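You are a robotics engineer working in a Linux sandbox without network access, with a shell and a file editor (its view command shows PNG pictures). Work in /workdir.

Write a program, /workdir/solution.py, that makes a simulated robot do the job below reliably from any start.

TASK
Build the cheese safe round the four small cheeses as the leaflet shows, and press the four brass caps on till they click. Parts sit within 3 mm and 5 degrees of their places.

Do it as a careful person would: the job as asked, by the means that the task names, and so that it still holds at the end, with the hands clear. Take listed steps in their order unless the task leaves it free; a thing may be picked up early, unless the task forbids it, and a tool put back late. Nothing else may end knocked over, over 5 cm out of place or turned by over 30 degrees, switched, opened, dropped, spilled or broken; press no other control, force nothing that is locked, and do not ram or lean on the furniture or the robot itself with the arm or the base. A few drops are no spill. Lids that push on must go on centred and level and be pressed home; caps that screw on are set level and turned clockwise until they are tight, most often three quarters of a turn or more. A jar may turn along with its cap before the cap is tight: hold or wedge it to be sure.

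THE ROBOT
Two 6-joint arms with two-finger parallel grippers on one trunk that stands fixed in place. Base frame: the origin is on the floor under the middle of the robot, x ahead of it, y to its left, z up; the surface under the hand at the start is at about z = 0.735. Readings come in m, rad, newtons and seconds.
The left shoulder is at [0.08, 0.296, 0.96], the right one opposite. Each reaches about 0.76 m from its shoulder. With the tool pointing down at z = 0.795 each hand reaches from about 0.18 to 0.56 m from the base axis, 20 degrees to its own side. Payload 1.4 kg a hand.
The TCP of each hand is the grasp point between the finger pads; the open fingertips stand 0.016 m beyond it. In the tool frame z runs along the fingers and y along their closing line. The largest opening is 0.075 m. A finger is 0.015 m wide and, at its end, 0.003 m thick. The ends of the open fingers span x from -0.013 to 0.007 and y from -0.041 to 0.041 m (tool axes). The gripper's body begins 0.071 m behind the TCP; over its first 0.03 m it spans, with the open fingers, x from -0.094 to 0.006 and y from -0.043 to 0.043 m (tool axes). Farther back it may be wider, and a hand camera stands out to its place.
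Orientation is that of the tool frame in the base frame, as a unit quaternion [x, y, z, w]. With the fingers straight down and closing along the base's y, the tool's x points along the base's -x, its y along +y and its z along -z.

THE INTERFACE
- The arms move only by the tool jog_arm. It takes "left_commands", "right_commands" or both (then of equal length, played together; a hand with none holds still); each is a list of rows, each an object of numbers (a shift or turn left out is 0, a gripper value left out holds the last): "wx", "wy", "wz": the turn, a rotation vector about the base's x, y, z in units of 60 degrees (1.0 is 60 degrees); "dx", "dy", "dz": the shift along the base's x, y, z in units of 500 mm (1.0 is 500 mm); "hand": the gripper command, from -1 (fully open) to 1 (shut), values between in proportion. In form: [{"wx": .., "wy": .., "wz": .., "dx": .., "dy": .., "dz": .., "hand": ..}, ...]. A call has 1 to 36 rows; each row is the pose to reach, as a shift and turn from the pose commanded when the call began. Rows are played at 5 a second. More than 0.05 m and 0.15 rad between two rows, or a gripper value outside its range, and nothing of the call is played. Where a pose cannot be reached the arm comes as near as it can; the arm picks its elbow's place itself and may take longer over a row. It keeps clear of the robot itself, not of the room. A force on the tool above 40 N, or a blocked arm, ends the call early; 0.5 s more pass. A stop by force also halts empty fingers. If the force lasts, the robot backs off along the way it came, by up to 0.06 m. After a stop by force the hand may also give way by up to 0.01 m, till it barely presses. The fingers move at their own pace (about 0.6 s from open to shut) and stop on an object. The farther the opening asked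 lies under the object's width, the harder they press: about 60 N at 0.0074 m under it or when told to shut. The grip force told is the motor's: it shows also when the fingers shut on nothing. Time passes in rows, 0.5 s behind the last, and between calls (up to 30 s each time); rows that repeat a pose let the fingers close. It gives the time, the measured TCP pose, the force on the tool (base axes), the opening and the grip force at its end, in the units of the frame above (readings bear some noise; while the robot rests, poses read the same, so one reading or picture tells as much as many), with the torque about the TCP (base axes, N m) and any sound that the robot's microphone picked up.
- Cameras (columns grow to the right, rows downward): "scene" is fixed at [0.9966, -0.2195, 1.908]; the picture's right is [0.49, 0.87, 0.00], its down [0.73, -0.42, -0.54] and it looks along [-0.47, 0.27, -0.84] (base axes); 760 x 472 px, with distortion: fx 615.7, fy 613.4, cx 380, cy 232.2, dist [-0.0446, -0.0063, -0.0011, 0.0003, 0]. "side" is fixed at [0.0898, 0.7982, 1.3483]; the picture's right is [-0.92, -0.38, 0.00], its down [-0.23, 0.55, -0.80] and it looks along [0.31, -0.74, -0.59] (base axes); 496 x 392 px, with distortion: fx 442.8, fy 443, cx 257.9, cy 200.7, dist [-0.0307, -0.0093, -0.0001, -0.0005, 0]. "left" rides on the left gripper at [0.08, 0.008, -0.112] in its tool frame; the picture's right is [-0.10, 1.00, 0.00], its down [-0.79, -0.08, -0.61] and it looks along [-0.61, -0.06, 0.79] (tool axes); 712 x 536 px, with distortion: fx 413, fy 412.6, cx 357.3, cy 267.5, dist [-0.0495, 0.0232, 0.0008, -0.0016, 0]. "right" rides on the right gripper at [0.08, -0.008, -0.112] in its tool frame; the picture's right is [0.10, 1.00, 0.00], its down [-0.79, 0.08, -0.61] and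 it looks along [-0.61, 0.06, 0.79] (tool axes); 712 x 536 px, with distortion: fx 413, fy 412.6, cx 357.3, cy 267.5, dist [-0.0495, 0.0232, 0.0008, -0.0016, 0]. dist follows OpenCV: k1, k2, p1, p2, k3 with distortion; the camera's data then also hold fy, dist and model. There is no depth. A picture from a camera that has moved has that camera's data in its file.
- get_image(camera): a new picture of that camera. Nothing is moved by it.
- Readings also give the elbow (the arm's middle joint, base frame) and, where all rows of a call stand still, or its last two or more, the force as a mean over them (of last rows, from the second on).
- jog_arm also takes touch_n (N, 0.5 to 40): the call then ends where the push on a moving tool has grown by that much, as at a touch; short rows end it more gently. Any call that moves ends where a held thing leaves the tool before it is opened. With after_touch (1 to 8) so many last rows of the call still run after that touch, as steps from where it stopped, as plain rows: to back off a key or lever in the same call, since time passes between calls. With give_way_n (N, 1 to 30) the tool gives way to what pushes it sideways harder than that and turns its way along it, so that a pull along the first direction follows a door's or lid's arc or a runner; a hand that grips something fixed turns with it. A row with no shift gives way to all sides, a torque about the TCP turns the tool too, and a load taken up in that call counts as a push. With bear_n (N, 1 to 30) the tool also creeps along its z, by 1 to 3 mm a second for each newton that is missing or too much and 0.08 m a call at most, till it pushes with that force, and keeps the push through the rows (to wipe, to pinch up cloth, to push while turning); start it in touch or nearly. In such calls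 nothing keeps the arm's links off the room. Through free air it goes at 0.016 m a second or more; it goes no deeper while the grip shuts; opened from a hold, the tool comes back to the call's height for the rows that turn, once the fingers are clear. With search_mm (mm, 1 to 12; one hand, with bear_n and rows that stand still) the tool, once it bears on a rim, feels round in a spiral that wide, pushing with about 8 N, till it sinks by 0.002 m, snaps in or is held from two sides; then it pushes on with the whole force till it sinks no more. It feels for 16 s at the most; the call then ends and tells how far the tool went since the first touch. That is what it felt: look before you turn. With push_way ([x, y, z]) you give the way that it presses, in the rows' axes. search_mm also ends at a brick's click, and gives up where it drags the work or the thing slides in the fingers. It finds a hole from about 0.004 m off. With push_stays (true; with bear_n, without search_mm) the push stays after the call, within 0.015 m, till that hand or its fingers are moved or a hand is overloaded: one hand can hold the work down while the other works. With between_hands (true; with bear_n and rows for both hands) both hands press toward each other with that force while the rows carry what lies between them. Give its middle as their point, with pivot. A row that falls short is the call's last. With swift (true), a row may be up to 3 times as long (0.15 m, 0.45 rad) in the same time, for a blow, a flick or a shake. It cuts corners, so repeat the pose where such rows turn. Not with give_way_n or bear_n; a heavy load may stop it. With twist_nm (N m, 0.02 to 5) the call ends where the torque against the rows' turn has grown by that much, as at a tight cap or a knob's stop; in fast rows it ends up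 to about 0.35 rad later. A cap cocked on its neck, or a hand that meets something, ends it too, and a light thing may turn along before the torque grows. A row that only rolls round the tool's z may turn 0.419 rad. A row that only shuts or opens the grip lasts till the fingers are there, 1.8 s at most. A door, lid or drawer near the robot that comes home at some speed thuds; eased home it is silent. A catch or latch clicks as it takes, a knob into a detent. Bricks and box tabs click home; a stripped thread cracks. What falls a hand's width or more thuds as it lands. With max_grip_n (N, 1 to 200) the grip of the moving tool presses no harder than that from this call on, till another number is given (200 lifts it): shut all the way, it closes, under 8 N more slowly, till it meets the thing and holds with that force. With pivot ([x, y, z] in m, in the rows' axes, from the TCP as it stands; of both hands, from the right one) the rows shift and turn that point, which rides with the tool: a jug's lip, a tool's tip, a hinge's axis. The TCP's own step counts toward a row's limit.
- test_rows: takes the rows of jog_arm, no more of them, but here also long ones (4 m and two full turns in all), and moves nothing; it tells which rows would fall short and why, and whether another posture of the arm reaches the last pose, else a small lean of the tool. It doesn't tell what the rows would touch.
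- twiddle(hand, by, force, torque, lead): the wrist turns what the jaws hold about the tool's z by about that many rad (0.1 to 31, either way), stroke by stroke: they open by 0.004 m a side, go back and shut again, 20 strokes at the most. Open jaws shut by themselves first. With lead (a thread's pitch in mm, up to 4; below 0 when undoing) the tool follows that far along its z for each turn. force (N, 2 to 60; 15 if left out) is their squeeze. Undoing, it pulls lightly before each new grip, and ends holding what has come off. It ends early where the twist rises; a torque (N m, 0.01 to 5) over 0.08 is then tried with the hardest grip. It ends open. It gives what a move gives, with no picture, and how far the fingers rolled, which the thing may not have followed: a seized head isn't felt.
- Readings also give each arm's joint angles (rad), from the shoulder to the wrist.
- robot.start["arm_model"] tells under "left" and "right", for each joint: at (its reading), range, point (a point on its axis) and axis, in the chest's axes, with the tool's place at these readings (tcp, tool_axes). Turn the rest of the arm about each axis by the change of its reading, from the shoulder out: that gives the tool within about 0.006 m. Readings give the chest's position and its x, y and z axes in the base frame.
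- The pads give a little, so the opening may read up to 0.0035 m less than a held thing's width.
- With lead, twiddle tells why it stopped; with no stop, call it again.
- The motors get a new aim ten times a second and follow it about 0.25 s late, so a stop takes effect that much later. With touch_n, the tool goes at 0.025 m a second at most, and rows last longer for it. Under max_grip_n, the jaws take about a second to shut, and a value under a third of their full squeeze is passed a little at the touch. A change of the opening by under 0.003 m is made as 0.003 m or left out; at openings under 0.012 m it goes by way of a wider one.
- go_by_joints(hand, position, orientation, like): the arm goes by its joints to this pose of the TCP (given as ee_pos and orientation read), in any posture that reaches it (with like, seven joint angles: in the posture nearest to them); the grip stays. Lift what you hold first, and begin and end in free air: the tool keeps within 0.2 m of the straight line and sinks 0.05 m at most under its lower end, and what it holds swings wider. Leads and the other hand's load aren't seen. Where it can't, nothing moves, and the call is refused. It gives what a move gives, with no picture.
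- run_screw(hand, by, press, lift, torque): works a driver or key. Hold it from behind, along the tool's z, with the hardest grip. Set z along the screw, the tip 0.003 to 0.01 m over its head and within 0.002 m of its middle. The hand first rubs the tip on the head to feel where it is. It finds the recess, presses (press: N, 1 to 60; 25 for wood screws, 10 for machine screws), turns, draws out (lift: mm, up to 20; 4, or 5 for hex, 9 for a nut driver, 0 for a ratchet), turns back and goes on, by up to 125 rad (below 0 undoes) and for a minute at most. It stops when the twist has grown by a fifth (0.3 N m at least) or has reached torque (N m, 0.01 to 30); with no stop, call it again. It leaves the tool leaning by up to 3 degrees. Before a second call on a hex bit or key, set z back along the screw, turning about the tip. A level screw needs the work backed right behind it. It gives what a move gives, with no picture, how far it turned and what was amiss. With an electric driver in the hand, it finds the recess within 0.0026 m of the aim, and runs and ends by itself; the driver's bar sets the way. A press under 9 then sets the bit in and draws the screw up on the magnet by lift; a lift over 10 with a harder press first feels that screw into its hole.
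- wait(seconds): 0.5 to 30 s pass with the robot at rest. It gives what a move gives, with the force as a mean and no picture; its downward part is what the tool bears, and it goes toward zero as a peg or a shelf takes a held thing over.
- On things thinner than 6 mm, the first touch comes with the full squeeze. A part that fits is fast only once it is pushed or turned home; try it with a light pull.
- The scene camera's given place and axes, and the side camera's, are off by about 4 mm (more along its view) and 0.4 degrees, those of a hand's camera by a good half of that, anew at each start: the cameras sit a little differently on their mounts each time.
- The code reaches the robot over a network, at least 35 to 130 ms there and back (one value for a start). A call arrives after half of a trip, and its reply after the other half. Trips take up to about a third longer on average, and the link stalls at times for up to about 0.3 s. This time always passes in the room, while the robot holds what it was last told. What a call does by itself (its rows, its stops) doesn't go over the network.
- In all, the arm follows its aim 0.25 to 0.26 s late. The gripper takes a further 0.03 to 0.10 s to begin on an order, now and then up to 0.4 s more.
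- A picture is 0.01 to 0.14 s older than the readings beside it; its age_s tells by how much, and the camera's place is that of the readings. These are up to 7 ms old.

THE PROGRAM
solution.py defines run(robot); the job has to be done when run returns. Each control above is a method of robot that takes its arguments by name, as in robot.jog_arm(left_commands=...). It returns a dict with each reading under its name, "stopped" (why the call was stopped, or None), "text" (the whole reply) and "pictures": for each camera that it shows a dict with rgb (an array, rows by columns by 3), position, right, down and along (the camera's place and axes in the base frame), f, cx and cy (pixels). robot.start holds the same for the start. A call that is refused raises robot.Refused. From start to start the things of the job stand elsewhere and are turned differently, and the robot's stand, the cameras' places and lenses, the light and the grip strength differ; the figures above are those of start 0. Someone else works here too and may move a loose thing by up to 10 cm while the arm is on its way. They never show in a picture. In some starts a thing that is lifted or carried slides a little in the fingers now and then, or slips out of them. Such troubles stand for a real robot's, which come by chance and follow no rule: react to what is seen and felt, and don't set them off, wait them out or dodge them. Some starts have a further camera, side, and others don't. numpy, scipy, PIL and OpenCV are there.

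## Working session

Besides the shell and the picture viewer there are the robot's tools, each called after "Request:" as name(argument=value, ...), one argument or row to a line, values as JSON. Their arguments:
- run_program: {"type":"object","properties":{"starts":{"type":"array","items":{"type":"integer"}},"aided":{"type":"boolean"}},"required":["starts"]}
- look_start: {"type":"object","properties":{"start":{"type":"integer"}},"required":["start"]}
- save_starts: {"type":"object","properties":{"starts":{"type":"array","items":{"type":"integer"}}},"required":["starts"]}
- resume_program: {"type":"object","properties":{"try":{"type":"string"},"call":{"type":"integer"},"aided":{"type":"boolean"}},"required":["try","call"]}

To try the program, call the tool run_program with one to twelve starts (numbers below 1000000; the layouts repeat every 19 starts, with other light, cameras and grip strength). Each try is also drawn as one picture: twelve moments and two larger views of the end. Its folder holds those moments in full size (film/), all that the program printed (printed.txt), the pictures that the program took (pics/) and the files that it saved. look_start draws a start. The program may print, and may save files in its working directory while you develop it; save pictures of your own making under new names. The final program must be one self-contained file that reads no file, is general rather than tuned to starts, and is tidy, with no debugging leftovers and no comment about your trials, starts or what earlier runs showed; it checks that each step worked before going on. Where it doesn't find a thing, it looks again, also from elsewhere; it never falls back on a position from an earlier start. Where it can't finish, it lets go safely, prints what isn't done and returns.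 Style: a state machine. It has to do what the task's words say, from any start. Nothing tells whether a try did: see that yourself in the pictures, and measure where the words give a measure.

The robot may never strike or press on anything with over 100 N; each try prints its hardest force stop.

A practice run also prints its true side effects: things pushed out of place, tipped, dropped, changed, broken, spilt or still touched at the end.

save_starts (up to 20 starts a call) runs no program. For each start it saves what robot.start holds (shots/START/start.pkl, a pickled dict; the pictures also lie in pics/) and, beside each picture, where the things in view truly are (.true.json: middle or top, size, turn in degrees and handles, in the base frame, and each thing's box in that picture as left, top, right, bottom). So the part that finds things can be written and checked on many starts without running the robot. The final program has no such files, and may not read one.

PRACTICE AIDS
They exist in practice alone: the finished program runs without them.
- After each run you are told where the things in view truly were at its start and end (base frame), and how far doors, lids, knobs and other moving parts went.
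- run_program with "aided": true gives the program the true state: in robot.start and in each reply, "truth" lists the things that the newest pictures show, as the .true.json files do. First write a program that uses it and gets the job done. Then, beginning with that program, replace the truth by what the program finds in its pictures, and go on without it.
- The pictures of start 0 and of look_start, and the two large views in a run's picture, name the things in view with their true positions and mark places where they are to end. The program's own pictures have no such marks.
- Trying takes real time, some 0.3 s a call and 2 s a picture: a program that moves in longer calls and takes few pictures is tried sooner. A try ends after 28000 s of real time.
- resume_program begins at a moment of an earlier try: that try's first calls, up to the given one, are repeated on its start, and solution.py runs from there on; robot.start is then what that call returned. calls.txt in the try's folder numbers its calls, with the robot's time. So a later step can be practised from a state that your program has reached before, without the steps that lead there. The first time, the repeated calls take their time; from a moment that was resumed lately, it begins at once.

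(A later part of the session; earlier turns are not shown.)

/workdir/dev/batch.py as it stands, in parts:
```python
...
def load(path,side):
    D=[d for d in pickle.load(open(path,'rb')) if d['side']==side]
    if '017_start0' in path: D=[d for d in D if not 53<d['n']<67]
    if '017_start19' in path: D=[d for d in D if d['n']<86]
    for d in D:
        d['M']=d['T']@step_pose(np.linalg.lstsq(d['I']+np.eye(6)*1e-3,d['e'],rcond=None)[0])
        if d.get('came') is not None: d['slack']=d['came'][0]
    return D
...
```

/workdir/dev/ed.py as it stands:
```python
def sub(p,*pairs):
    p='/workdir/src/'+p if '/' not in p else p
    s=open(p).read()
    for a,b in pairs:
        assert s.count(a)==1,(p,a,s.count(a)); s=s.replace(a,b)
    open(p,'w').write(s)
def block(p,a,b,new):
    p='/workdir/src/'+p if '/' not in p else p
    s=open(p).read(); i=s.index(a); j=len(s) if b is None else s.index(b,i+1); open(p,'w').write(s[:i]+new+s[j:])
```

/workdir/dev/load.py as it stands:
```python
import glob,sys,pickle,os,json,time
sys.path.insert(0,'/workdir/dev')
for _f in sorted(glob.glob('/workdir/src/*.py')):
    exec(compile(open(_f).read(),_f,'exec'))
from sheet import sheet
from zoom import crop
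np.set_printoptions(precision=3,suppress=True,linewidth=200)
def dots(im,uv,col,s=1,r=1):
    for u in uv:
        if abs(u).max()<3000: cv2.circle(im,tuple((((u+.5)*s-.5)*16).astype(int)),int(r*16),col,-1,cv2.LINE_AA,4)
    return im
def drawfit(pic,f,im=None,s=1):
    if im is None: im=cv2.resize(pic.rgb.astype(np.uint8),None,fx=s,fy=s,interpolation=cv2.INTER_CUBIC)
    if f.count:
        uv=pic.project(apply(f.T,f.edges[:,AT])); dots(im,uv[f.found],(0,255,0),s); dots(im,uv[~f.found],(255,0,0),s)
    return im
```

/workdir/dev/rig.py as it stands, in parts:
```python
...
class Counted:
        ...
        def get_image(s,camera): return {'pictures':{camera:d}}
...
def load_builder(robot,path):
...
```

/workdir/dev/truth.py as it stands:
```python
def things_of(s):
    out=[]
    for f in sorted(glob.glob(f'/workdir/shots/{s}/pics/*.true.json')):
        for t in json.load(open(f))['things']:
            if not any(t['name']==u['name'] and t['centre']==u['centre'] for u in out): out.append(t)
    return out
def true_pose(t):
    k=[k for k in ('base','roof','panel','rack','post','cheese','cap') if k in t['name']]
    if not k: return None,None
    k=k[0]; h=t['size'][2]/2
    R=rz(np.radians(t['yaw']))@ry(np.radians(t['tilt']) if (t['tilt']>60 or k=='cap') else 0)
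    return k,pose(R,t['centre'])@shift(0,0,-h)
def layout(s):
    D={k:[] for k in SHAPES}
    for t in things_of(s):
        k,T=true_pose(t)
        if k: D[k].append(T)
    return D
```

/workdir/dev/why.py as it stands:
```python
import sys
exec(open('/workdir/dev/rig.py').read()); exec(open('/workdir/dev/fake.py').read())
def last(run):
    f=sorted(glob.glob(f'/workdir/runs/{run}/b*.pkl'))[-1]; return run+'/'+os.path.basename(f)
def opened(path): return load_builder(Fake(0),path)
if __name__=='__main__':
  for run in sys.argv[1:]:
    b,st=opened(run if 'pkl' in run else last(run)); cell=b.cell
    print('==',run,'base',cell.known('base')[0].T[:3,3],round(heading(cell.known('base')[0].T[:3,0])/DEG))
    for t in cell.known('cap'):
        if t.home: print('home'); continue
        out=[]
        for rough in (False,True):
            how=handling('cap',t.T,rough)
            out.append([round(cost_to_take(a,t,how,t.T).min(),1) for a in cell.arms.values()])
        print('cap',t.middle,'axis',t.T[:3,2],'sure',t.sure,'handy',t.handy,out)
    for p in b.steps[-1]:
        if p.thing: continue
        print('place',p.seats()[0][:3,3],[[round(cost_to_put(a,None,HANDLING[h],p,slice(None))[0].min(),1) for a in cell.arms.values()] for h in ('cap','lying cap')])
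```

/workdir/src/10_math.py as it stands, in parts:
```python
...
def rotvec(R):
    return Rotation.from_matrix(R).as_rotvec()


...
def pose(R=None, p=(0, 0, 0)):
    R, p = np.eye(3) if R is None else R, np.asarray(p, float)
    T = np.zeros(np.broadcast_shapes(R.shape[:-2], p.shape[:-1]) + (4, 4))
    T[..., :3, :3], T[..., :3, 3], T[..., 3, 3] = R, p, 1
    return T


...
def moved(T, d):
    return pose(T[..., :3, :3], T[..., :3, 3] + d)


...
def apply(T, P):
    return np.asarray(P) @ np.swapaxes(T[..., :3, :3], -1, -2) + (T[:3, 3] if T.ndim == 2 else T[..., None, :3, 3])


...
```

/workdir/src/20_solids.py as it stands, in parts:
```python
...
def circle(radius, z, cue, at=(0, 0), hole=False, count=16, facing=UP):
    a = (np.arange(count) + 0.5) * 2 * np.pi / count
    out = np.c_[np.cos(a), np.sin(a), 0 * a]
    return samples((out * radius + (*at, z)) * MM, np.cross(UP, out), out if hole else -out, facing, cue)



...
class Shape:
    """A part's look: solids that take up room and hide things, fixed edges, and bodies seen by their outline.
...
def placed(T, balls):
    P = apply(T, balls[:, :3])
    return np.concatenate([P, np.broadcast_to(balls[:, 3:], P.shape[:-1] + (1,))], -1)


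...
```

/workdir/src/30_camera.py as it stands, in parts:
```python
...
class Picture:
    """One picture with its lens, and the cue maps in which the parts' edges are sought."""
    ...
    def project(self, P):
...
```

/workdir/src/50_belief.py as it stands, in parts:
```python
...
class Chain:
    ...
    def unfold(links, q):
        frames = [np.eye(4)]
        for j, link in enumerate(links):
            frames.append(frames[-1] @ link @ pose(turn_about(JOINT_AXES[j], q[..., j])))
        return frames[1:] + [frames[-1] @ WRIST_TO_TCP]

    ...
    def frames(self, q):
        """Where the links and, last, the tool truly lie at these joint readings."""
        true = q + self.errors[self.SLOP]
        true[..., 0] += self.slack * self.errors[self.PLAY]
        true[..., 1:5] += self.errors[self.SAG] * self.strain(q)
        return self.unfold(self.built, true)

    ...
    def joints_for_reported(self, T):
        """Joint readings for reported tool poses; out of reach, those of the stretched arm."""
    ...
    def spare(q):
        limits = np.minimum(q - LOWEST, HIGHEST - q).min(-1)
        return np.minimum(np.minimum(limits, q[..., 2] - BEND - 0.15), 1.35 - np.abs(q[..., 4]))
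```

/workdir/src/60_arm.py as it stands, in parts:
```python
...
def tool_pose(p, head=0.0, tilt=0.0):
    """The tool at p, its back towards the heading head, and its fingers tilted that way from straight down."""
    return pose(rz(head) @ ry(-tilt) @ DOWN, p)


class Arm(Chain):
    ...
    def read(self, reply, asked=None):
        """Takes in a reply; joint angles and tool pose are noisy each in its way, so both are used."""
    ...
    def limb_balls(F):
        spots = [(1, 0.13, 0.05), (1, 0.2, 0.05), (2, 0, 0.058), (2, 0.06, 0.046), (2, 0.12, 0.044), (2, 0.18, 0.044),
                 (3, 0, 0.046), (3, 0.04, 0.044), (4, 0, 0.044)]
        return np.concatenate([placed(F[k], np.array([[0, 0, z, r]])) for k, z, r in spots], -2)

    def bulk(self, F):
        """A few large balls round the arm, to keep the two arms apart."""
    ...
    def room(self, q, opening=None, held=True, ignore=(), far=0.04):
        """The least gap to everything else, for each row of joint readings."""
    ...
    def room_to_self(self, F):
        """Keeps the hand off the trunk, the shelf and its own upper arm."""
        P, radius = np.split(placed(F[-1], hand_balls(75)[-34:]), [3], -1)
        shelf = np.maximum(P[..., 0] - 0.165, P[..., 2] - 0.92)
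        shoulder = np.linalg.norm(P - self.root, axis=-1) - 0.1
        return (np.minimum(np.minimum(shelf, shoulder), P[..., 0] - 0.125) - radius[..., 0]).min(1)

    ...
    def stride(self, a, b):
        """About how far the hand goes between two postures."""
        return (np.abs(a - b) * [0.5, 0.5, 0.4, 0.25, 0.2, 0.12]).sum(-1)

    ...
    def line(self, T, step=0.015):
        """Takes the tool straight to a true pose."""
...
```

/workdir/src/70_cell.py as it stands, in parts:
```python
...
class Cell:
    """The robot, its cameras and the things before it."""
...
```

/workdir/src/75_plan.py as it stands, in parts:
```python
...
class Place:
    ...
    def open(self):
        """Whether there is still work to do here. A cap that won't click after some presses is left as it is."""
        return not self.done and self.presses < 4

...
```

```bash
cd /workdir; cat > /tmp/a.py <<'E'
__name__='x'
exec(open('/workdir/dev/why.py').read())
for run,calls in (('026_start26',(145,146)),('026_start24',(535,539,542,544,546)),('026_start27',(727,733,735,737,751)),('026_start36',(160,164,172,180,186,194))):
    fs=sorted(glob.glob(f'/workdir/runs/{run}/b*.pkl'))
    for c in calls:
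        f=[f for f in fs if int(f[-8:-4])<=c][-1]
        b,st=opened(run+'/'+os.path.basename(f)); cell=b.cell
        print(run,f[-9:],st.__name__)
        for a in cell.arms.values(): print('   ',a.side,(a.q/DEG).round(0),a.T[:3,3],'spare %.2f'%a.spare(a.q),'room %.3f'%a.room(a.q[None])[0],'aim',(a.joints_for_reported(a.aim)/DEG).round(0), a.held and a.held.kind)
E
OMP_NUM_THREADS=1 python3 /tmp/a.py; sed -n 655,680p runs/026_start24/log.txt | cut -c1-160;  sed -n 215,262p runs/026_start36/log.txt | cut -c1-160
```

```text
026_start26 b0145.pkl carry
    left [-15.  28.  60.  51.  -2.  90.] [0.59 0.2  1.1 ] spare 0.48 room 0.040 aim [-15.  28.  59.  51.  -2.  91.] None
    right [22. 54. 67. 25. -3. -4.] [ 0.59 -0.09  0.8 ] spare 0.77 room 0.030 aim [22. 54. 66. 25. -3. -4.] rack
026_start26 b0146.pkl recover
    left [-15.  28.  60.  51.  -2.  90.] [0.59 0.2  1.1 ] spare 0.48 room 0.040 aim [-15.  28.  59.  51.  -2.  91.] None
    right [42. 59. 47. 36.  6.  8.] [0.53 0.08 0.85] spare 0.42 room 0.040 aim [42. 59. 47. 36.  6.  8.] rack
026_start24 b0534.pkl release
    left [-52.   9.  78.  71. -16. 105.] [0.37 0.05 1.08] spare 0.23 room 0.040 aim [-52.   8.  79.  71. -17. 105.] None
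    right [ 63.  37. 129. -77.  68.   5.] [0.4  0.01 0.9 ] spare 0.17 room -0.003 aim [ 63.  37. 129. -77.  68.   5.] cap
026_start24 b0539.pkl recover
    left [-52.   9.  78.  71. -16. 105.] [0.37 0.05 1.08] spare 0.23 room 0.023 aim [-52.   8.  79.  71. -17. 105.] None
    right [ 50.  26. 123. -50.  59.   5.] [ 0.46 -0.04  0.94] spare 0.32 room 0.023 aim [ 50.  26. 123. -50.  59.   5.] None
026_start24 b0542.pkl recover
    left [-52.   9.  78.  71. -17. 105.] [0.37 0.05 1.08] spare 0.23 room 0.026 aim [-52.   8.  79.  71. -17. 105.] None
    right [ 47.  26. 122. -45.  57.   5.] [ 0.48 -0.05  0.93] spare 0.35 room 0.023 aim [ 47.  26. 122. -45.  57.   5.] None
026_start24 b0544.pkl recover
    left [-52.   9.  78.  71. -17. 105.] [0.37 0.05 1.08] spare 0.23 room 0.028 aim [-52.   8.  79.  71. -17. 105.] None
    right [ 46.  26. 122. -43.  56.   5.] [ 0.48 -0.06  0.93] spare 0.37 room 0.024 aim [ 46.  26. 122. -43.  56.   5.] None
026_start24 b0546.pkl recover
    left [-52.   9.  78.  71. -17. 105.] [0.37 0.05 1.08] spare 0.23 room 0.029 aim [-52.   8.  79.  71. -17. 105.] None
    right [ 46.  26. 122. -42.  56.   5.] [ 0.48 -0.06  0.93] spare 0.38 room 0.025 aim [ 46.  26. 122. -42.  56.   5.] None
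026_start27 b0727.pkl recover
    left [  1. -28. 129.  47.  42.  45.] [0.3  0.21 1.01] spare 0.62 room 0.040 aim [  1. -29. 129.  47.  42.  46.] None
    right [ 55.  36.  83.  56.  39. -91.] [ 0.42 -0.01  0.93] spare 0.47 room 0.018 aim [ 55.  37.  83.  56.  39. -91.] cap
026_start27 b0733.pkl recover
    left [-15.   7.  95.  53.  37. 106.] [0.44 0.14 1.02] spare 0.21 room 0.036 aim [-15.   7.  95.  53.  37. 106.] None
    right [ 55.  36.  83.  56.  39. -91.] [ 0.42 -0.02  0.93] spare 0.47 room 0.016 aim [ 55.  37.  83.  56.  39. -91.] cap
026_start27 b0735.pkl recover
    left [-14.   7.  95.  54.  37. 106.] [0.44 0.14 1.02] spare 0.21 room 0.037 aim [-15.   7.  95.  53.  37. 106.] None
    right [ 55.  36.  83.  56.  39. -91.] [ 0.42 -0.02  0.93] spare 0.47 room 0.015 aim [ 55.  36.  83.  56.  39. -91.] cap
026_start27 b0737.pkl recover
    left [-14.   7.  95.  54.  37. 106.] [0.44 0.14 1.02] spare 0.21 room 0.037 aim [-15.   7.  95.  53.  37. 106.] None
    right [ 55.  36.  83.  56.  39. -91.] [ 0.42 -0.02  0.93] spare 0.47 room 0.015 aim [ 55.  36.  83.  56.  39. -91.] cap
026_start27 b0749.pkl recover
    left [-14.   7.  95.  54.  37. 106.] [0.44 0.14 1.02] spare 0.21 room 0.037 aim [-15.   7.  95.  53.  37. 106.] None
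    right [ 55.  36.  83.  56.  39. -91.] [ 0.42 -0.02  0.93] spare 0.47 room 0.015 aim [ 55.  36.  83.  56.  39. -91.] cap
026_start36 b0157.pkl reach
    left [-41.  37.  90.  43. -24. -72.] [0.41 0.04 0.83] spare 0.78 room 0.020 aim [-41.  36.  90.  43. -24. -72.] None
    right [  7.  22. 125.  13. -57.  27.] [ 0.35 -0.12  0.88] spare 0.35 room 0.040 aim [  7.  22. 125.  13. -58.  27.] None
026_start36 b0164.pkl recover
    left [35.  5. 81. 83.  1. -3.] [0.29 0.46 1.06] spare 0.09 room 0.040 aim [35.  4. 81. 83.  1. -3.] None
    right [  64.   52.   74.   53.  -31. -105.] [0.23 0.13 0.78] spare 0.23 room 0.008 aim [  64.   52.   74.   53.  -31. -105.] None
026_start36 b0172.pkl recover
    left [35.  5. 81. 83.  1. -3.] [0.29 0.46 1.06] spare 0.09 room 0.040 aim [35.  4. 81. 83.  1. -3.] None
    right [ 62.  46.  89.  33. -38. -92.] [0.23 0.13 0.77] spare 0.46 room 0.007 aim [ 62.  46.  89.  33. -38. -92.] None
026_start36 b0180.pkl recover
    left [35.  5. 81. 83.  1. -3.] [0.29 0.46 1.06] spare 0.09 room 0.040 aim [35.  4. 81. 83.  1. -3.] None
    right [  63.   51.   77.   48.  -34. -102.] [0.23 0.13 0.77] spare 0.28 room 0.006 aim [  63.   51.   77.   48.  -34. -102.] None
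026_start36 b0186.pkl recover
    left [35.  5. 81. 83.  1. -3.] [0.29 0.46 1.06] spare 0.09 room 0.040 aim [35.  4. 81. 83.  1. -3.] None
    right [ 62.  45.  89.  33. -38. -91.] [0.23 0.14 0.78] spare 0.47 room 0.006 aim [ 62.  45.  89.  33. -38. -91.] None
026_start36 b0194.pkl recover
    left [35.  5. 81. 83.  1. -3.] [0.29 0.46 1.06] spare 0.09 room 0.040 aim [35.  4. 81. 83.  1. -3.] None
    right [  63.   50.   78.   47.  -33. -102.] [0.23 0.13 0.77] spare 0.29 room 0.008 aim [  63.   50.   78.   47.  -33. -102.] None
[533]    offset [-0.26 -0.56  4.2  -0.46 -0.12  0.13] 
[534] look right 0.3s base0 n118 s0.70 x1 d0.1,-0.4,-0.1 r0.1 | roof0 n102 s1.00 x10 d-0.2,-0.2,1.3 r0.2 | base0 n121 s0.55 x1 d0.1,-0.1,0.1 r0.0 | base0 n118 s
[534]    offset [-0.6  -0.6   4.71 -0.48  0.1   0.28] 
[534] == release
[536] == inspect
[537] look left 0.1s roof0 n125 s0.90 x0 d-0.1,0.2,-0.1 r0.1 | base0 n89 s0.82 x3 d-0.0,0.4,-0.0 r0.1
[537]    offset [-0.   -0.05  5.5  -0.    0.    0.  ] 
[538] look right 0.1s roof0 n105 s0.96 x14 d0.3,-0.7,2.9 r0.5 | cap2 n14 s0.85 x0 d0.2,0.2,-4.1 r0.2
[538]    offset [0.23 0.19 1.41 0.03 0.25 0.01] 
[538] == choose
[538] == clinch
[538] clinch left 0.7135327907684277 10.000000000000012
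[539] TROUBLE right hand out of reach, approached as far as the arm can
[539] == recover
[541] == choose
[541] == clinch
[541] clinch left 1.0016953860794604 19.999999999999993
[542] TROUBLE right hand out of reach, approached as far as the arm can
[542] == recover
[544] TROUBLE right hand out of reach, approached as far as the arm can
[544] == recover
[546] TROUBLE right hand out of reach, approached as far as the arm can
[546] == recover
[548] == choose
[548] == clinch
[548] clinch left 1.1063207413845726 19.999999999999993
[157] look left 0.2s base0 n170 s0.97 x1 d-0.3,-0.5,0.0 r0.1 | rack0 n151 s0.75 x14 d-0.3,-0.3,-0.4 r0.1 | panel3 n82 s0.92 x2 d-0.0,0.2,0.2 r0.0 | cheese0 n58 
[157]    offset [-1.51  0.46  0.48 -0.81  0.21  0.97] ERR -1.2 0.2 -0.0 yaw 0.0 tilt 1.0/0.0
[157] == choose
[157] move cheese right 2.4 [0.23 0.13 0.74] [0.41 0.1  0.77] Place tilt 32 47 [ 0.  0. 24.] 0.0
[157] == reach
[161] look right 0.2s panel0 n39 s0.91 x2 d-1.6,-0.4,-0.9 r0.2 | cheese3 n58 s0.70 x2 d-0.4,-0.4,-2.1 r2.3 | cheese3 n58 s0.70 x2 d-0.4,-0.4,-2.1 r2.3 | cheese3
[161] reach True True 2.3 2.3
[161] == grasp
[163] look right 0.1s cheese3 n57 s0.80 x1 d0.1,0.1,-0.1 r1.1
[164] TROUBLE right hand out of reach, approached as far as the arm can
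[164] == recover
[166] == choose
[166] move cheese right 2.7 [0.23 0.13 0.74] [0.41 0.1  0.77] Place tilt 38 54 [ 0.  0. 24.] 0.0
[166] == reach
[169] look right 0.2s panel0 n58 s0.82 x3 d0.6,-1.0,1.6 r0.4 | cheese3 n58 s0.66 x1 d-0.1,-0.5,-0.5 r1.2 | cheese3 n57 s0.64 x1 d-0.1,-0.4,-0.5 r0.2 | cheese3 n
[169] reach True True 1.1 0.3
[169] == grasp
[171] look right 0.2s panel0 n41 s0.83 x0 d-0.3,0.2,-0.3 r0.1 | cheese3 n41 s0.58 x0 d0.1,-0.0,0.3 r0.2 | cheese3 n41 s0.58 x0 d0.1,-0.0,0.3 r0.2 | cheese3 n41 
[172] TROUBLE right hand out of reach, approached as far as the arm can
[172] == recover
[174] == choose
[174] move cheese right 3.4 [0.23 0.13 0.74] [0.41 0.1  0.77] Place tilt 32 50 [ 5.64 -2.05 25.  ] 0.0
[174] == reach
[177] look right 0.1s panel0 n52 s0.85 x0 d-0.5,-0.1,-0.3 r0.1 | cheese3 n58 s0.73 x1 d-0.1,0.3,0.0 r0.1
[177] reach True True 0.1 0.1
[177] == grasp
[179] look right 0.1s cheese3 n49 s0.87 x0 d0.0,0.2,0.1 r0.3
[180] TROUBLE right hand out of reach, approached as far as the arm can
[180] == recover
[182] == choose
[182] move cheese right 3.6 [0.23 0.13 0.74] [0.41 0.1  0.77] Place tilt 37 54 [ 0.  0. 24.] 0.0
[182] == reach
[185] look right 0.2s panel0 n58 s0.94 x1 d0.3,-0.7,0.6 r0.2 | cheese3 n58 s0.71 x0 d0.0,-0.2,0.0 r0.4 | cheese3 n58 s0.71 x0 d0.0,-0.2,0.0 r0.4 | cheese3 n58 s
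[185] reach True True 0.1 0.4
[185] == grasp
[186] TROUBLE right hand out of reach, approached as far as the arm can
[186] == recover
[188] == choose
[188] move cheese right 3.3 [0.23 0.13 0.74] [0.41 0.1  0.77] Place tilt 32 50 [ 5.64 -2.05 25.  ] 0.0
[188] == reach
[191] look right 0.1s panel0 n52 s0.95 x0 d-0.5,0.2,-0.5 r0.1 | cheese3 n58 s0.74 x0 d-0.1,0.2,-0.1 r0.2
[191] reach True True 0.1 0.2
[191] == grasp
[193] look right 0.1s cheese3 n48 s0.90 x0 d-0.1,0.0,0.0 r0.1
[194] TROUBLE right hand out of reach, approached as far as the arm can
[194] == recover
[196] == choose
[196] move cheese right 4.2 [0.23 0.13 0.74] [0.41 0.1  0.77] Place tilt 36 54 [ 5.64 -2.05 25.  ] 0.0
```

```bash
cd /workdir; cat > solution.py <<'E'
exec(open('/workdir/dev/rig.py').read())
def run(robot):
    b,st=load_builder(robot,'026_start26/b0145.pkl'); cell=b.cell
    old=Cell.call
    def call(cell,control,**kw):
        if control=='jog_arm':
            r=robot.test_rows(**kw); print('TEST',{k:v for k,v in r.items() if k not in('pictures',)})
            r=old(cell,control,**kw); print('JOG',r['text']); return r
        return old(cell,control,**kw)
    Cell.call=call
    try: st()
    except Trouble as e: print(e)
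    for c in ('scene','side'):
        try: robot.get_image(camera=c)
        except Exception as e: print(e)
E
```

```text
(no output)
```

Request:
resume_program(
  try="026_start26",
  call=145,
)

```text
start 26: the program ran to its end; ended at 494 s after 4 calls; force stops 0; side effects: safe rack is still touched; picture: runs/027_start26/film.png
truly, at the start (base frame, m): marble base middle [0.484, 0.112, 0.749], turned -88.0 degrees; grooved post middle [0.611, 0.403, 0.815], turned -97.0 degrees; grooved post middle [0.604, 0.352, 0.815], turned -97.0 degrees; grooved post middle [0.598, 0.3, 0.815], turned -97.0 degrees; grooved post middle [0.591, 0.249, 0.815], turned -97.0 degrees; slatted rack middle [0.591, -0.087, 0.759], turned 176.0 degrees; small round cheese middle [0.286, 0.198, 0.748], turned -15.0 degrees; small round cheese middle [0.342, 0.092, 0.756], turned -21.0 degrees; small round cheese middle [0.342, 0.022, 0.756], turned 49.0 degrees; small round cheese middle [0.414, -0.049, 0.748], turned -64.0 degrees; mesh panel middle [0.34, 0.336, 0.794], turned -91.0 degrees; mesh panel middle [0.39, 0.335, 0.794], turned -91.0 degrees; mesh panel middle [0.44, 0.334, 0.794], turned -91.0 degrees; mesh panel middle [0.49, 0.334, 0.794], turned -91.0 degrees; green roof middle [0.4, -0.229, 0.759], turned -85.0 degrees; brass acorn cap middle [0.752, -0.213, 0.744], turned -3.0 degrees
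truly, at the end (base frame, m): marble base middle [0.484, 0.112, 0.749], turned -88.0 degrees; grooved post middle [0.611, 0.403, 0.815], turned -97.0 degrees; grooved post middle [0.604, 0.352, 0.815], turned -97.0 degrees; grooved post middle [0.598, 0.3, 0.815], turned -97.0 degrees; grooved post middle [0.591, 0.249, 0.815], turned -97.0 degrees; slatted rack middle [0.52, 0.086, 0.829], turned -178.0 degrees; small round cheese middle [0.286, 0.198, 0.748], turned -15.0 degrees; small round cheese middle [0.342, 0.092, 0.756], turned -21.0 degrees; small round cheese middle [0.342, 0.022, 0.756], turned 49.0 degrees; small round cheese middle [0.414, -0.049, 0.748], turned -64.0 degrees; mesh panel middle [0.34, 0.336, 0.794], turned -91.0 degrees; mesh panel middle [0.39, 0.335, 0.794], turned -91.0 degrees; mesh panel middle [0.44, 0.334, 0.794], turned -91.0 degrees; mesh panel middle [0.49, 0.334, 0.794], turned -91.0 degrees; green roof middle [0.4, -0.229, 0.759], turned -85.0 degrees; brass acorn cap middle [0.752, -0.213, 0.744], turned -3.0 degrees
TEST {'stopped': None, 'text': 'every row is in reach', 'every row is in reach': ''}
JOG clock: 493.5
left_ee_pos: [0.5984, 0.2071, 1.0826]
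left_orientation: [0.741, 0.573, 0.227, 0.267]
left_wrist_force: [-0.5, -0.2, 1.4]
left_moment: [-0.03, -0.04, 0.0]
left_opening: 0.075
left_grasp_force: 0.0
left_joint angles: [0.262, 0.492, 0.0, 1.038, 0.895, 1.606, -1.576]
left_elbow: [0.1999, 0.2619, 1.193]
right_ee_pos: [0.5159, 0.1011, 0.8621]
right_orientation: [-0.262, 0.911, 0.102, 0.3]
right_wrist_force: [-2.4, -2.6, -1.1]
right_moment: [0.02, 0.01, 0.05]
right_opening: 0.0126
right_grasp_force: 58.1
right_joint angles: [0.731, 1.031, 0.0, 0.84, 0.63, 1.644, 0.147]
right_elbow: [0.2431, -0.1349, 1.096]
right hand out of reach, approached as far as the arm can: row 13 (row 13: the arm would meet the other arm; short by 0.013 m and 0.017 rad)
right joints allow a turn about the tool's z of: [1.92, 0.0]
chest position: [0.0, -0.0001, 0.9599]
chest axes: [[1.0, 0.0, 0.0], [0.0, 1.0, 0.0], [0.0, 0.0, 1.0]]
right hand out of reach, approached as far as the arm can
```

```bash
cd /workdir; ls runs/027_start26/pics; python3 - <<'E'
import cv2,glob,numpy as np
fs=sorted(glob.glob('/workdir/runs/027_start26/pics/*s*.png'))[-2:]
ims=[cv2.imread(f) for f in fs]; print(fs,[i.shape for i in ims])
ims=[cv2.resize(i,None,fx=800/i.shape[0],fy=800/i.shape[0],interpolation=cv2.INTER_CUBIC) for i in ims]
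cv2.imwrite('/workdir/v/a.png',np.hstack(ims))
E
```

```text
183_right.json
183_right.png
186_scene.json
186_scene.png
187_side.json
187_side.png
['/workdir/runs/027_start26/pics/186_scene.png', '/workdir/runs/027_start26/pics/187_side.png'] [(472, 760, 3), (392, 496, 3)]
```

View /workdir/v/a.png

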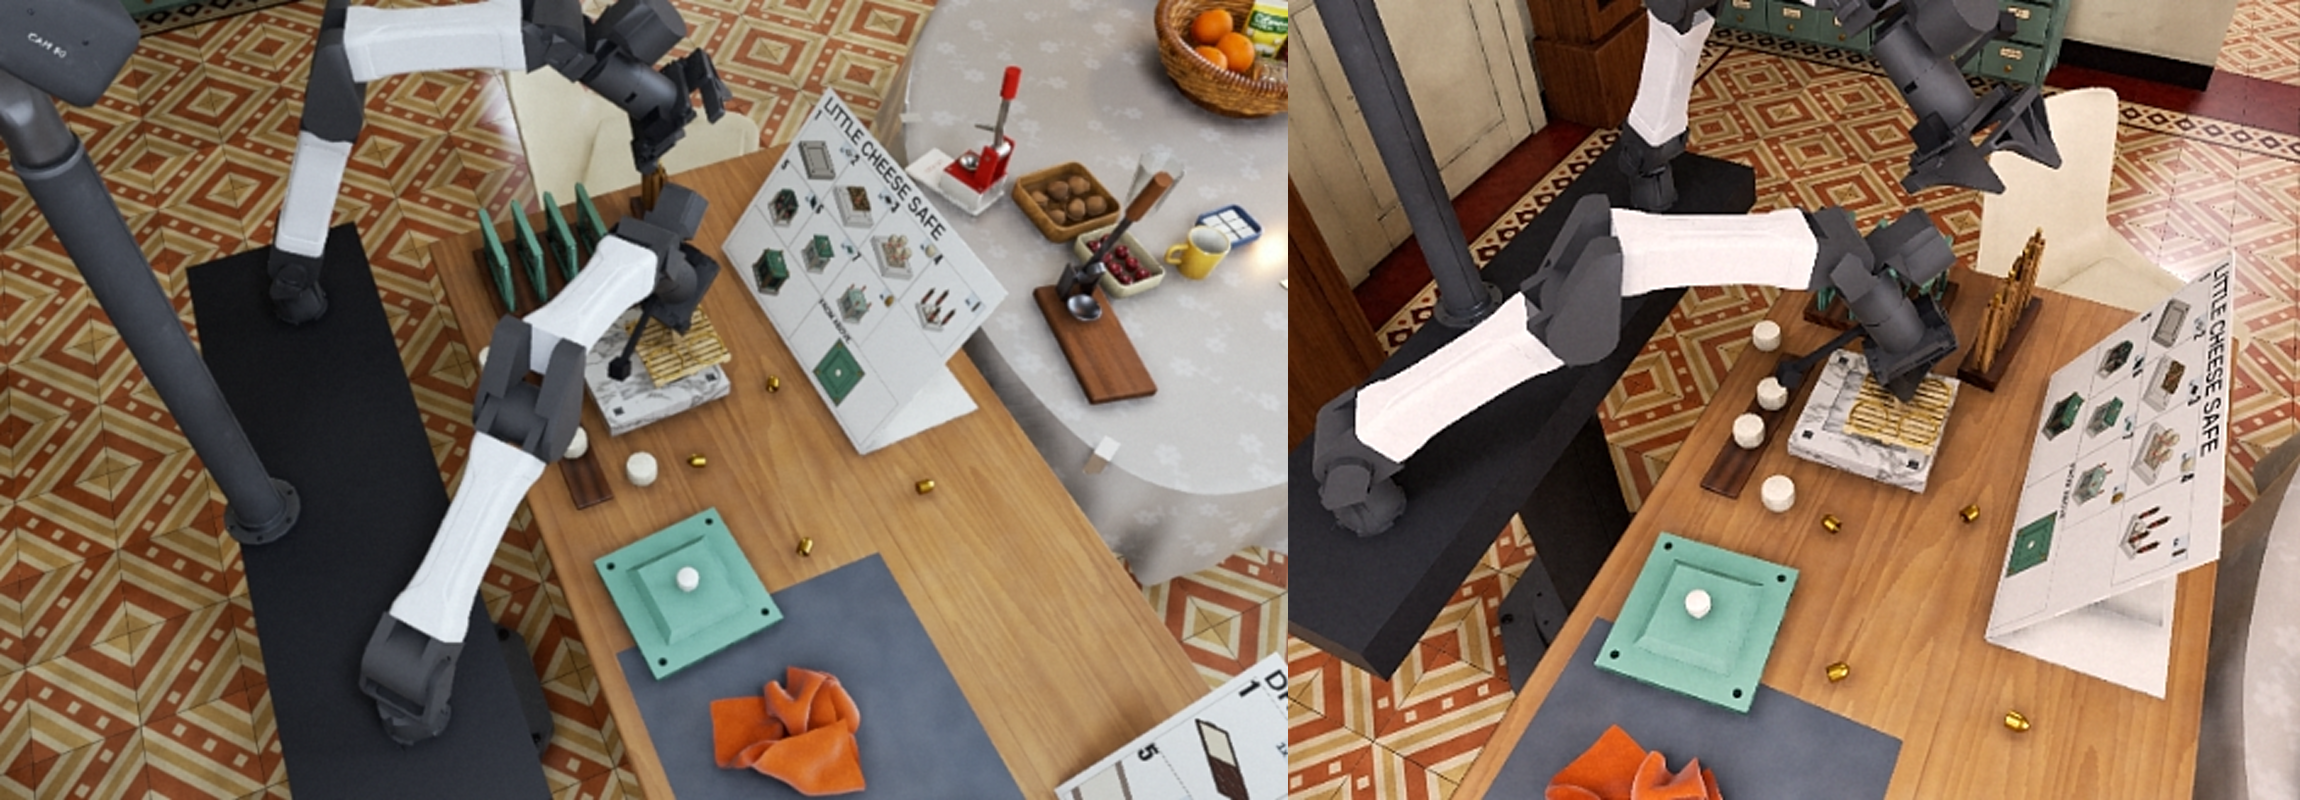

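```bash
cd /workdir; sed -n 85,95p src/50_belief.py; cat > /tmp/a.py <<'E'
__name__='x'
exec(open('/workdir/dev/why.py').read())
b,st=opened('026_start26/b0146.pkl'); cell=b.cell
ims=[]
for cam,f in (('scene','186_scene'),('side','187_side')):
    im=cv2.imread(f'/workdir/runs/027_start26/pics/{f}.png'); s=900/im.shape[0]
    d=json.load(open(f'/workdir/runs/027_start26/pics/{f}.json'))
    d['rgb']=im; pic=Picture(cam,{k:np.array(v) if isinstance(v,list) else v for k,v in d.items()})
    im=cv2.resize(im,None,fx=s,fy=s,interpolation=cv2.INTER_CUBIC); E=inv(cell.cameras[cam].T)
    for a in cell.arms.values():
        held=a.held; a.held=None
        for B in a.bulk(a.frames(a.q)):
            P=apply(E,B[:3]); uv=pic.project(P[None])[0]
            cv2.circle(im,tuple(((uv+.5)*s).astype(int)),int(B[3]/P[2]*d['f']*s),(0,255,0),1,cv2.LINE_AA)
        F=a.frames(a.q)
        for k in (3,4):
          for j,c in enumerate(((0,0,255),(0,255,255),(255,0,0))):
            uv=(pic.project(apply(E@F[k],np.array([[0,0,0],np.eye(3)[j]*.05])))+.5)*s; cv2.line(im,tuple(uv[0].astype(int)),tuple(uv[1].astype(int)),c,1,cv2.LINE_AA)
    ims.append(im)
cv2.imwrite('/workdir/v/a.png',np.hstack([ims[0][:650,300:1000],ims[1][:650,200:1050]]))
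L,R=[a.bulk(a.frames(a.q)) for a in cell.arms.values()]
D=np.linalg.norm(L[:,None,:3]-R[:,:3],axis=-1)-L[:,3:]-R[:,3]; print(D.min(),np.unravel_index(D.argmin(),D.shape))
E
OMP_NUM_THREADS=1 python3 /tmp/a.py
```

```text
        self.parent = parent
        self.belief.rewrite(self.block, J, 0)


# ---------------------------------------------------------------- an arm's chain
# Joints: swing, shoulder, elbow, wrist pitch, wrist yaw and roll, all zero with the arm straight up.

UPPER_ARM, FOREARM, WRIST, BEND = 0.264, 0.25225, 0.074, 0.2402
WRIST_TO_TCP = shift(0.044, 0, 0.16635)
JOINT_AXES = (2, 1, 1, 1, 0, 2)
LOWEST = np.array([-2.5, -1.5359, 0.0349, -1.5359, -1.5359, -2.0595])
0.055754866545208975 (np.int64(4), np.int64(15))
```

View /workdir/v/a.png

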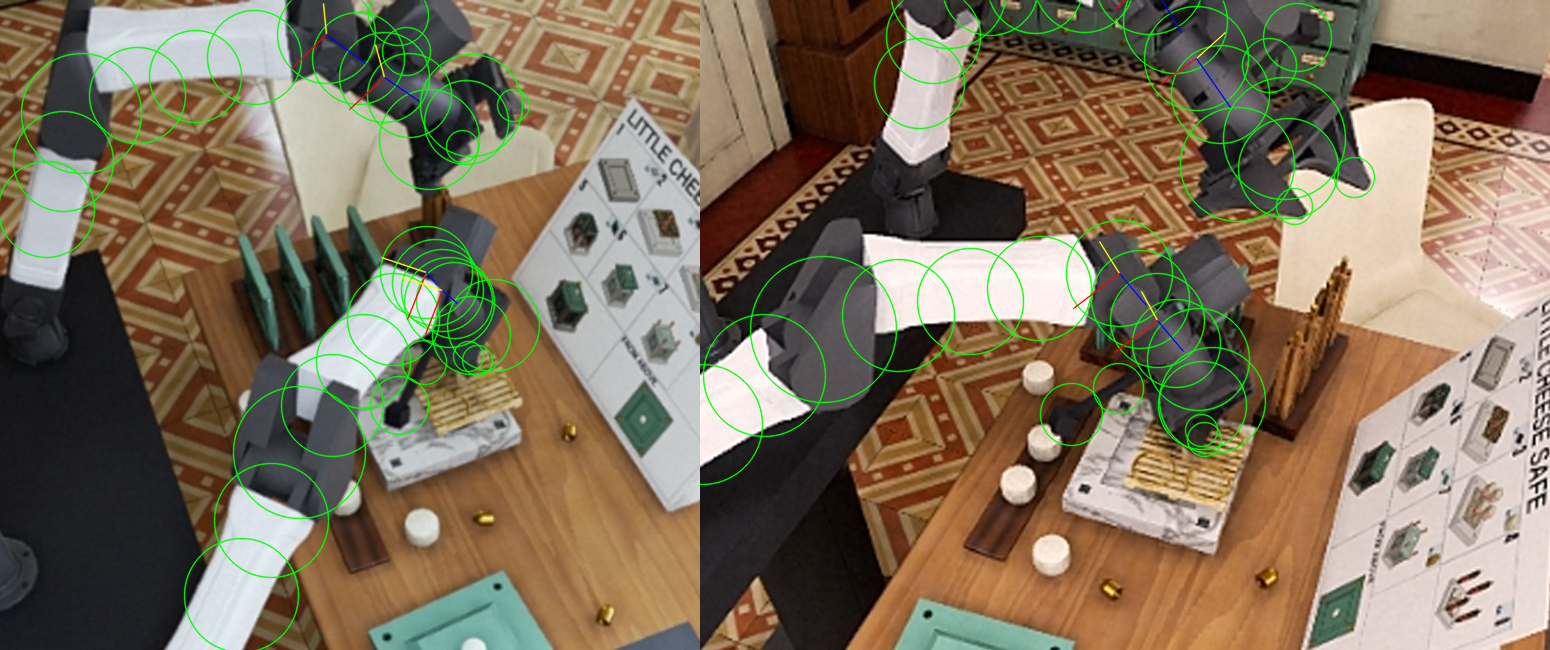

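```bash
cd /workdir; cp -r src /tmp/src_bak_0510; python3 - <<'E'
exec(open('/workdir/dev/ed.py').read())
sub('60_arm.py',("""        spots = [(1, 0.13, 0.05), (1, 0.2, 0.05), (2, 0, 0.058), (2, 0.06, 0.046), (2, 0.12, 0.044), (2, 0.18, 0.044),
                 (3, 0, 0.046), (3, 0.04, 0.044), (4, 0, 0.044)]
        return np.concatenate([placed(F[k], np.array([[0, 0, z, r]])) for k, z, r in spots], -2)
""","""        return np.concatenate([placed(F[k], balls) for k, balls in LIMB_BALLS], -2)
"""))
s=open('/workdir/src/26_hand.py').read()
s=s[:s.index('LIMBS = ')]+'''LIMBS = [(1, Shape([box(45, 45, (-40, 310))])), (2, Shape([box((-65, 35), 42, (-45, 290))])),
         (3, Shape([box(38, 38, (-30, 110)), box((-98, 0), 32, (42, 106))])), (5, Shape([box(32, 32, (-20, 70))]))]
LIMB_BALLS = [(k, np.array([(x, 0, z, r) for x, z, r in balls]) * MM) for k, balls in (
    (1, [(0, 130, 50), (0, 200, 50)]), (2, [(0, 0, 55), (-32, 50, 54), (-22, 115, 46), (-12, 180, 44)]),
    (3, [(0, 0, 46), (-20, 45, 44), (-68, 74, 44)]), (4, [(0, 0, 44)]))]
'''
open('/workdir/src/26_hand.py','w').write(s)
E
cat >> /tmp/a.py <<'E'
for p in ('026_start26/b0146.pkl','026_start24/b0539.pkl','026_start24/b0546.pkl','026_start27/b0733.pkl','026_start27/b0749.pkl'):
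    b,st=opened(p); cell=b.cell
    L,R=[a.bulk(a.unfold(a.drawn,a.q)) for a in cell.arms.values()]
    D=np.linalg.norm(L[:,None,:3]-R[:,:3],axis=-1)-L[:,3:]-R[:,3]; print(p,D.min(),np.unravel_index(D.argmin(),D.shape))
for p in ('026_start36/b0164.pkl','026_start36/b0172.pkl','026_start36/b0194.pkl'):
    b,st=opened(p); a=b.cell.right; F=a.unfold(a.drawn,a.q); print(a.room_to_self([f[None] for f in F])); B=a.bulk(F); print(B[np.argsort(B[:,0]-B[:,3])[:4]])
E
OMP_NUM_THREADS=1 python3 /tmp/a.py
```

```text
0.005193410629475509 (np.int64(4), np.int64(16))
026_start26/b0146.pkl -0.0021181473366497366 (np.int64(4), np.int64(16))
026_start24/b0539.pkl -0.02875743178312412 (np.int64(2), np.int64(16))
026_start24/b0546.pkl -0.01991950702984184 (np.int64(2), np.int64(16))
026_start27/b0733.pkl -0.015291632635719768 (np.int64(4), np.int64(16))
026_start27/b0749.pkl -0.014699489117750666 (np.int64(4), np.int64(16))
[0.]
[[ 0.11 -0.19  1.04  0.05]
 [ 0.14 -0.14  1.08  0.05]
 [ 0.16 -0.09  1.12  0.06]
 [ 0.18 -0.04  1.13  0.05]]
[0.]
[[ 0.11 -0.2   1.05  0.05]
 [ 0.14 -0.16  1.1   0.05]
 [ 0.16 -0.11  1.14  0.06]
 [ 0.19 -0.06  1.15  0.05]]
[0.01]
[[ 0.11 -0.19  1.04  0.05]
 [ 0.14 -0.14  1.09  0.05]
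 [ 0.16 -0.1   1.13  0.06]
 [ 0.19 -0.05  1.14  0.05]]
```

View /workdir/v/a.png

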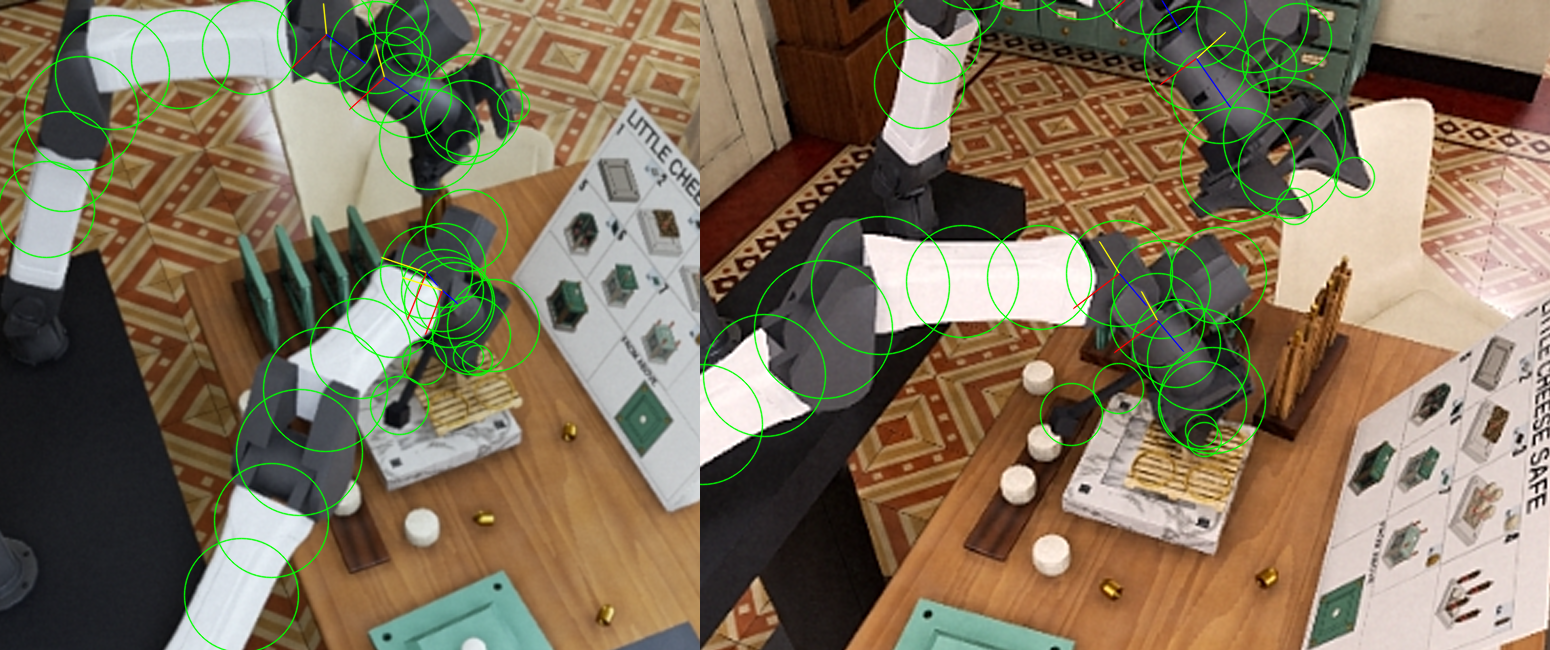

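```bash
cd /workdir; ls runs/026_start36/b01[5-9]*.pkl | tr '\n' ' '; sed -n 262,275p runs/026_start36/log.txt | cut -c1-150; cat > solution.py <<'E'
exec(open('/workdir/dev/rig.py').read())
def run(robot):
    b,st=load_builder(robot,'026_start36/b0161.pkl'); cell=b.cell
    old=Cell.call
    def call(cell,control,**kw):
        if control=='jog_arm':
            r=robot.test_rows(**{k:v for k,v in kw.items() if 'commands' in k}); print('TEST',r['text'])
            r=old(cell,control,**kw); print('JOG',[l for l in r['text'].split('\n') if 'reach' in l]); return r
        return old(cell,control,**kw)
    Cell.call=call
    try: st()
    except Trouble as e: print(e)
    for c in ('scene','side'):
        try: robot.get_image(camera=c)
        except Exception as e: print(e)
    # probe the guard
    arm=cell.right; rng=np.random.default_rng(0); out=[]
    arm.line(moved(arm.T,UP*.06+(.03,0,0)))
    while len(out)<500:
        T=tool_pose((rng.uniform(.17,.28),rng.uniform(-.1,.25),rng.uniform(.75,.85)),rng.uniform(0,6.28),rng.uniform(0,.9))@pose(rz(rng.uniform(-2,2)))
        q=arm.joints_for_reported(T)
        if not arm.spare(q)>.1 or arm.stride(q,arm.q)>.5: continue
        g=arm.room_to_self(arm.unfold(arm.drawn,q[None]))[0]
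        if not -.02<g<.04: continue
        s=np.r_[(T-arm.sent)[:3,3]/.5,rotvec(T[:3,:3]@arm.sent[:3,:3].T)/(60*DEG)]
        r=robot.test_rows(right_commands=[dict(zip(("dx", "dy", "dz", "wx", "wy", "wz"), map(float, s)))])
        out.append((q,g,r['text']))
    pickle.dump((out,arm.opening),open('probe.pkl','wb'))
E
```

```text
runs/026_start36/b0153.pkl runs/026_start36/b0155.pkl runs/026_start36/b0157.pkl runs/026_start36/b0161.pkl runs/026_start36/b0164.pkl runs/026_start36/b0166.pkl runs/026_start36/b0169.pkl runs/026_start36/b0172.pkl runs/026_start36/b0174.pkl runs/026_start36/b0177.pkl runs/026_start36/b0180.pkl runs/026_start36/b0182.pkl runs/026_start36/b0185.pkl runs/026_start36/b0186.pkl runs/026_start36/b0188.pkl runs/026_start36/b0191.pkl runs/026_start36/b0194.pkl runs/026_start36/b0196.pkl runs/026_start36/b0199.pkl [196] move cheese right 4.2 [0.23 0.13 0.74] [0.41 0.1  0.77] Place tilt 36 54 [ 5.64 -2.05 25.  ] 0.0
[196] == reach
[199] look right 0.1s panel0 n45 s0.91 x0 d0.1,-0.3,0.3 r0.1 | cheese3 n58 s0.73 x0 d-0.0,-0.0,-0.1 r0.1
[199] reach True True 0.1 0.1
[199] == grasp
[201] look right 0.0s cheese3 n42 s0.74 x0 d-0.1,-0.0,0.1 r0.1
[203] grasp miss [ 0.51 -0.27  0.88] opening 39.1 1.7
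[205] look right 0.1s panel0 n32 s0.94 x0 d-0.0,-0.2,0.1 r0.0 | cheese3 n35 s0.91 x2 d0.1,0.2,-0.7 r1.8
[205] in hand [ 0.97 -0.02  0.63  0.11 -1.91 -0.37]
[205] == carry
[208] look right 0.4s base0 n109 s0.98 x5 d-1.4,-0.3,-0.7 r0.1 | rack0 n156 s0.67 x4 d0.2,-0.2,0.3 r0.1 | post1 n110 s0.96 x1 d0.5,-0.1,-0.1 r0.2 | pa
[208]    offset [-1.94 -3.07 37.01 -0.26 -0.28  0.35] ERR -0.4 0.0 0.6 yaw -0.0 tilt 0.3/1.0
[210] look right 0.4s base0 n130 s0.92 x2 d-0.7,0.8,-0.1 r0.1 | rack0 n148 s0.59 x1 d0.1,-0.0,0.1 r0.0 | post1 n107 s0.96 x1 d-0.1,-0.2,0.0 r0.1 | pan
[210]    offset [-0.56 -1.03 21.56 -0.35 -0.14  0.13] ERR -0.6 -0.5 0.3 yaw -0.0 tilt 0.3/1.0
```

Request:
resume_program(
  try="026_start36",
  call=161,
)

```text
start 36: the program ran to its end; ended at 476 s after 509 calls; force stops 0; side effects: none; picture: runs/028_start36/film.png
truly, at the start (base frame, m): marble base middle [0.439, 0.068, 0.749], turned -91.0 degrees; grooved post middle [0.551, 0.363, 0.815], turned -91.0 degrees; grooved post middle [0.55, 0.311, 0.815], turned -91.0 degrees; grooved post middle [0.549, 0.259, 0.815], turned -91.0 degrees; grooved post middle [0.548, 0.207, 0.815], turned -91.0 degrees; slatted rack middle [0.504, -0.108, 0.759], turned -84.0 degrees; small round cheese middle [0.606, 0.111, 0.748], turned 159.0 degrees; small round cheese middle [0.235, 0.133, 0.752], turned -168.0 degrees; small round cheese middle [0.398, -0.124, 0.748], turned 144.0 degrees; small round cheese middle [0.259, -0.083, 0.756], turned 117.0 degrees; mesh panel middle [0.274, 0.291, 0.794], turned -94.0 degrees; mesh panel middle [0.324, 0.288, 0.794], turned -94.0 degrees; mesh panel middle [0.374, 0.284, 0.794], turned -94.0 degrees; mesh panel middle [0.424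, 0.281, 0.794], turned -94.0 degrees; green roof middle [0.332, -0.291, 0.759], turned 171.0 degrees; brass acorn cap middle [0.6, -0.105, 0.744], turned 157.0 degrees
truly, at the end (base frame, m): marble base middle [0.439, 0.068, 0.749], turned -91.0 degrees; grooved post middle [0.551, 0.363, 0.815], turned -91.0 degrees; grooved post middle [0.55, 0.311, 0.815], turned -91.0 degrees; grooved post middle [0.549, 0.259, 0.815], turned -91.0 degrees; grooved post middle [0.548, 0.207, 0.815], turned -91.0 degrees; slatted rack middle [0.439, 0.067, 0.781], turned 89.0 degrees; small round cheese middle [0.409, 0.038, 0.78], turned -155.0 degrees; small round cheese middle [0.235, 0.133, 0.752], turned -168.0 degrees; small round cheese middle [0.47, 0.096, 0.78], turned -4.0 degrees; small round cheese middle [0.469, 0.037, 0.78], turned 178.0 degrees; mesh panel middle [0.274, 0.291, 0.794], turned -94.0 degrees; mesh panel middle [0.324, 0.288, 0.794], turned -94.0 degrees; mesh panel middle [0.374, 0.284, 0.794], turned -94.0 degrees; mesh panel middle [0.424, 0.281, 0.794], turned -94.0 degrees; green roof middle [0.332, -0.291, 0.759], turned 171.0 degrees; brass acorn cap middle [0.6, -0.105, 0.744], turned 157.0 degrees
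TEST right hand would fall short: row 5, 6 (row 5: the arm would meet the robot's body; short by 0.003 m and 0.0 rad; no clear posture reaches the last pose from here; it does with the tool turned by [-0.227, 0.035, 0.122] rad about the base axes)
JOG []
TEST right hand would fall short: row 1, 2, 3, 4, 5, 6, 7, 8 (row 1: the arm would meet the robot's body; short by 0.01 m and 0.017 rad; no clear posture reaches the last pose from here; it does with the tool turned by [-0.227, 0.035, 0.122] rad about the base axes)
JOG ["right hand out of reach, approached as far as the arm can: row 1 (row 1: the arm would meet the robot's body; short by 0.01 m and 0.017 rad)"]
right hand out of reach, approached as far as the arm can
TEST every row is in reach
JOG []
```

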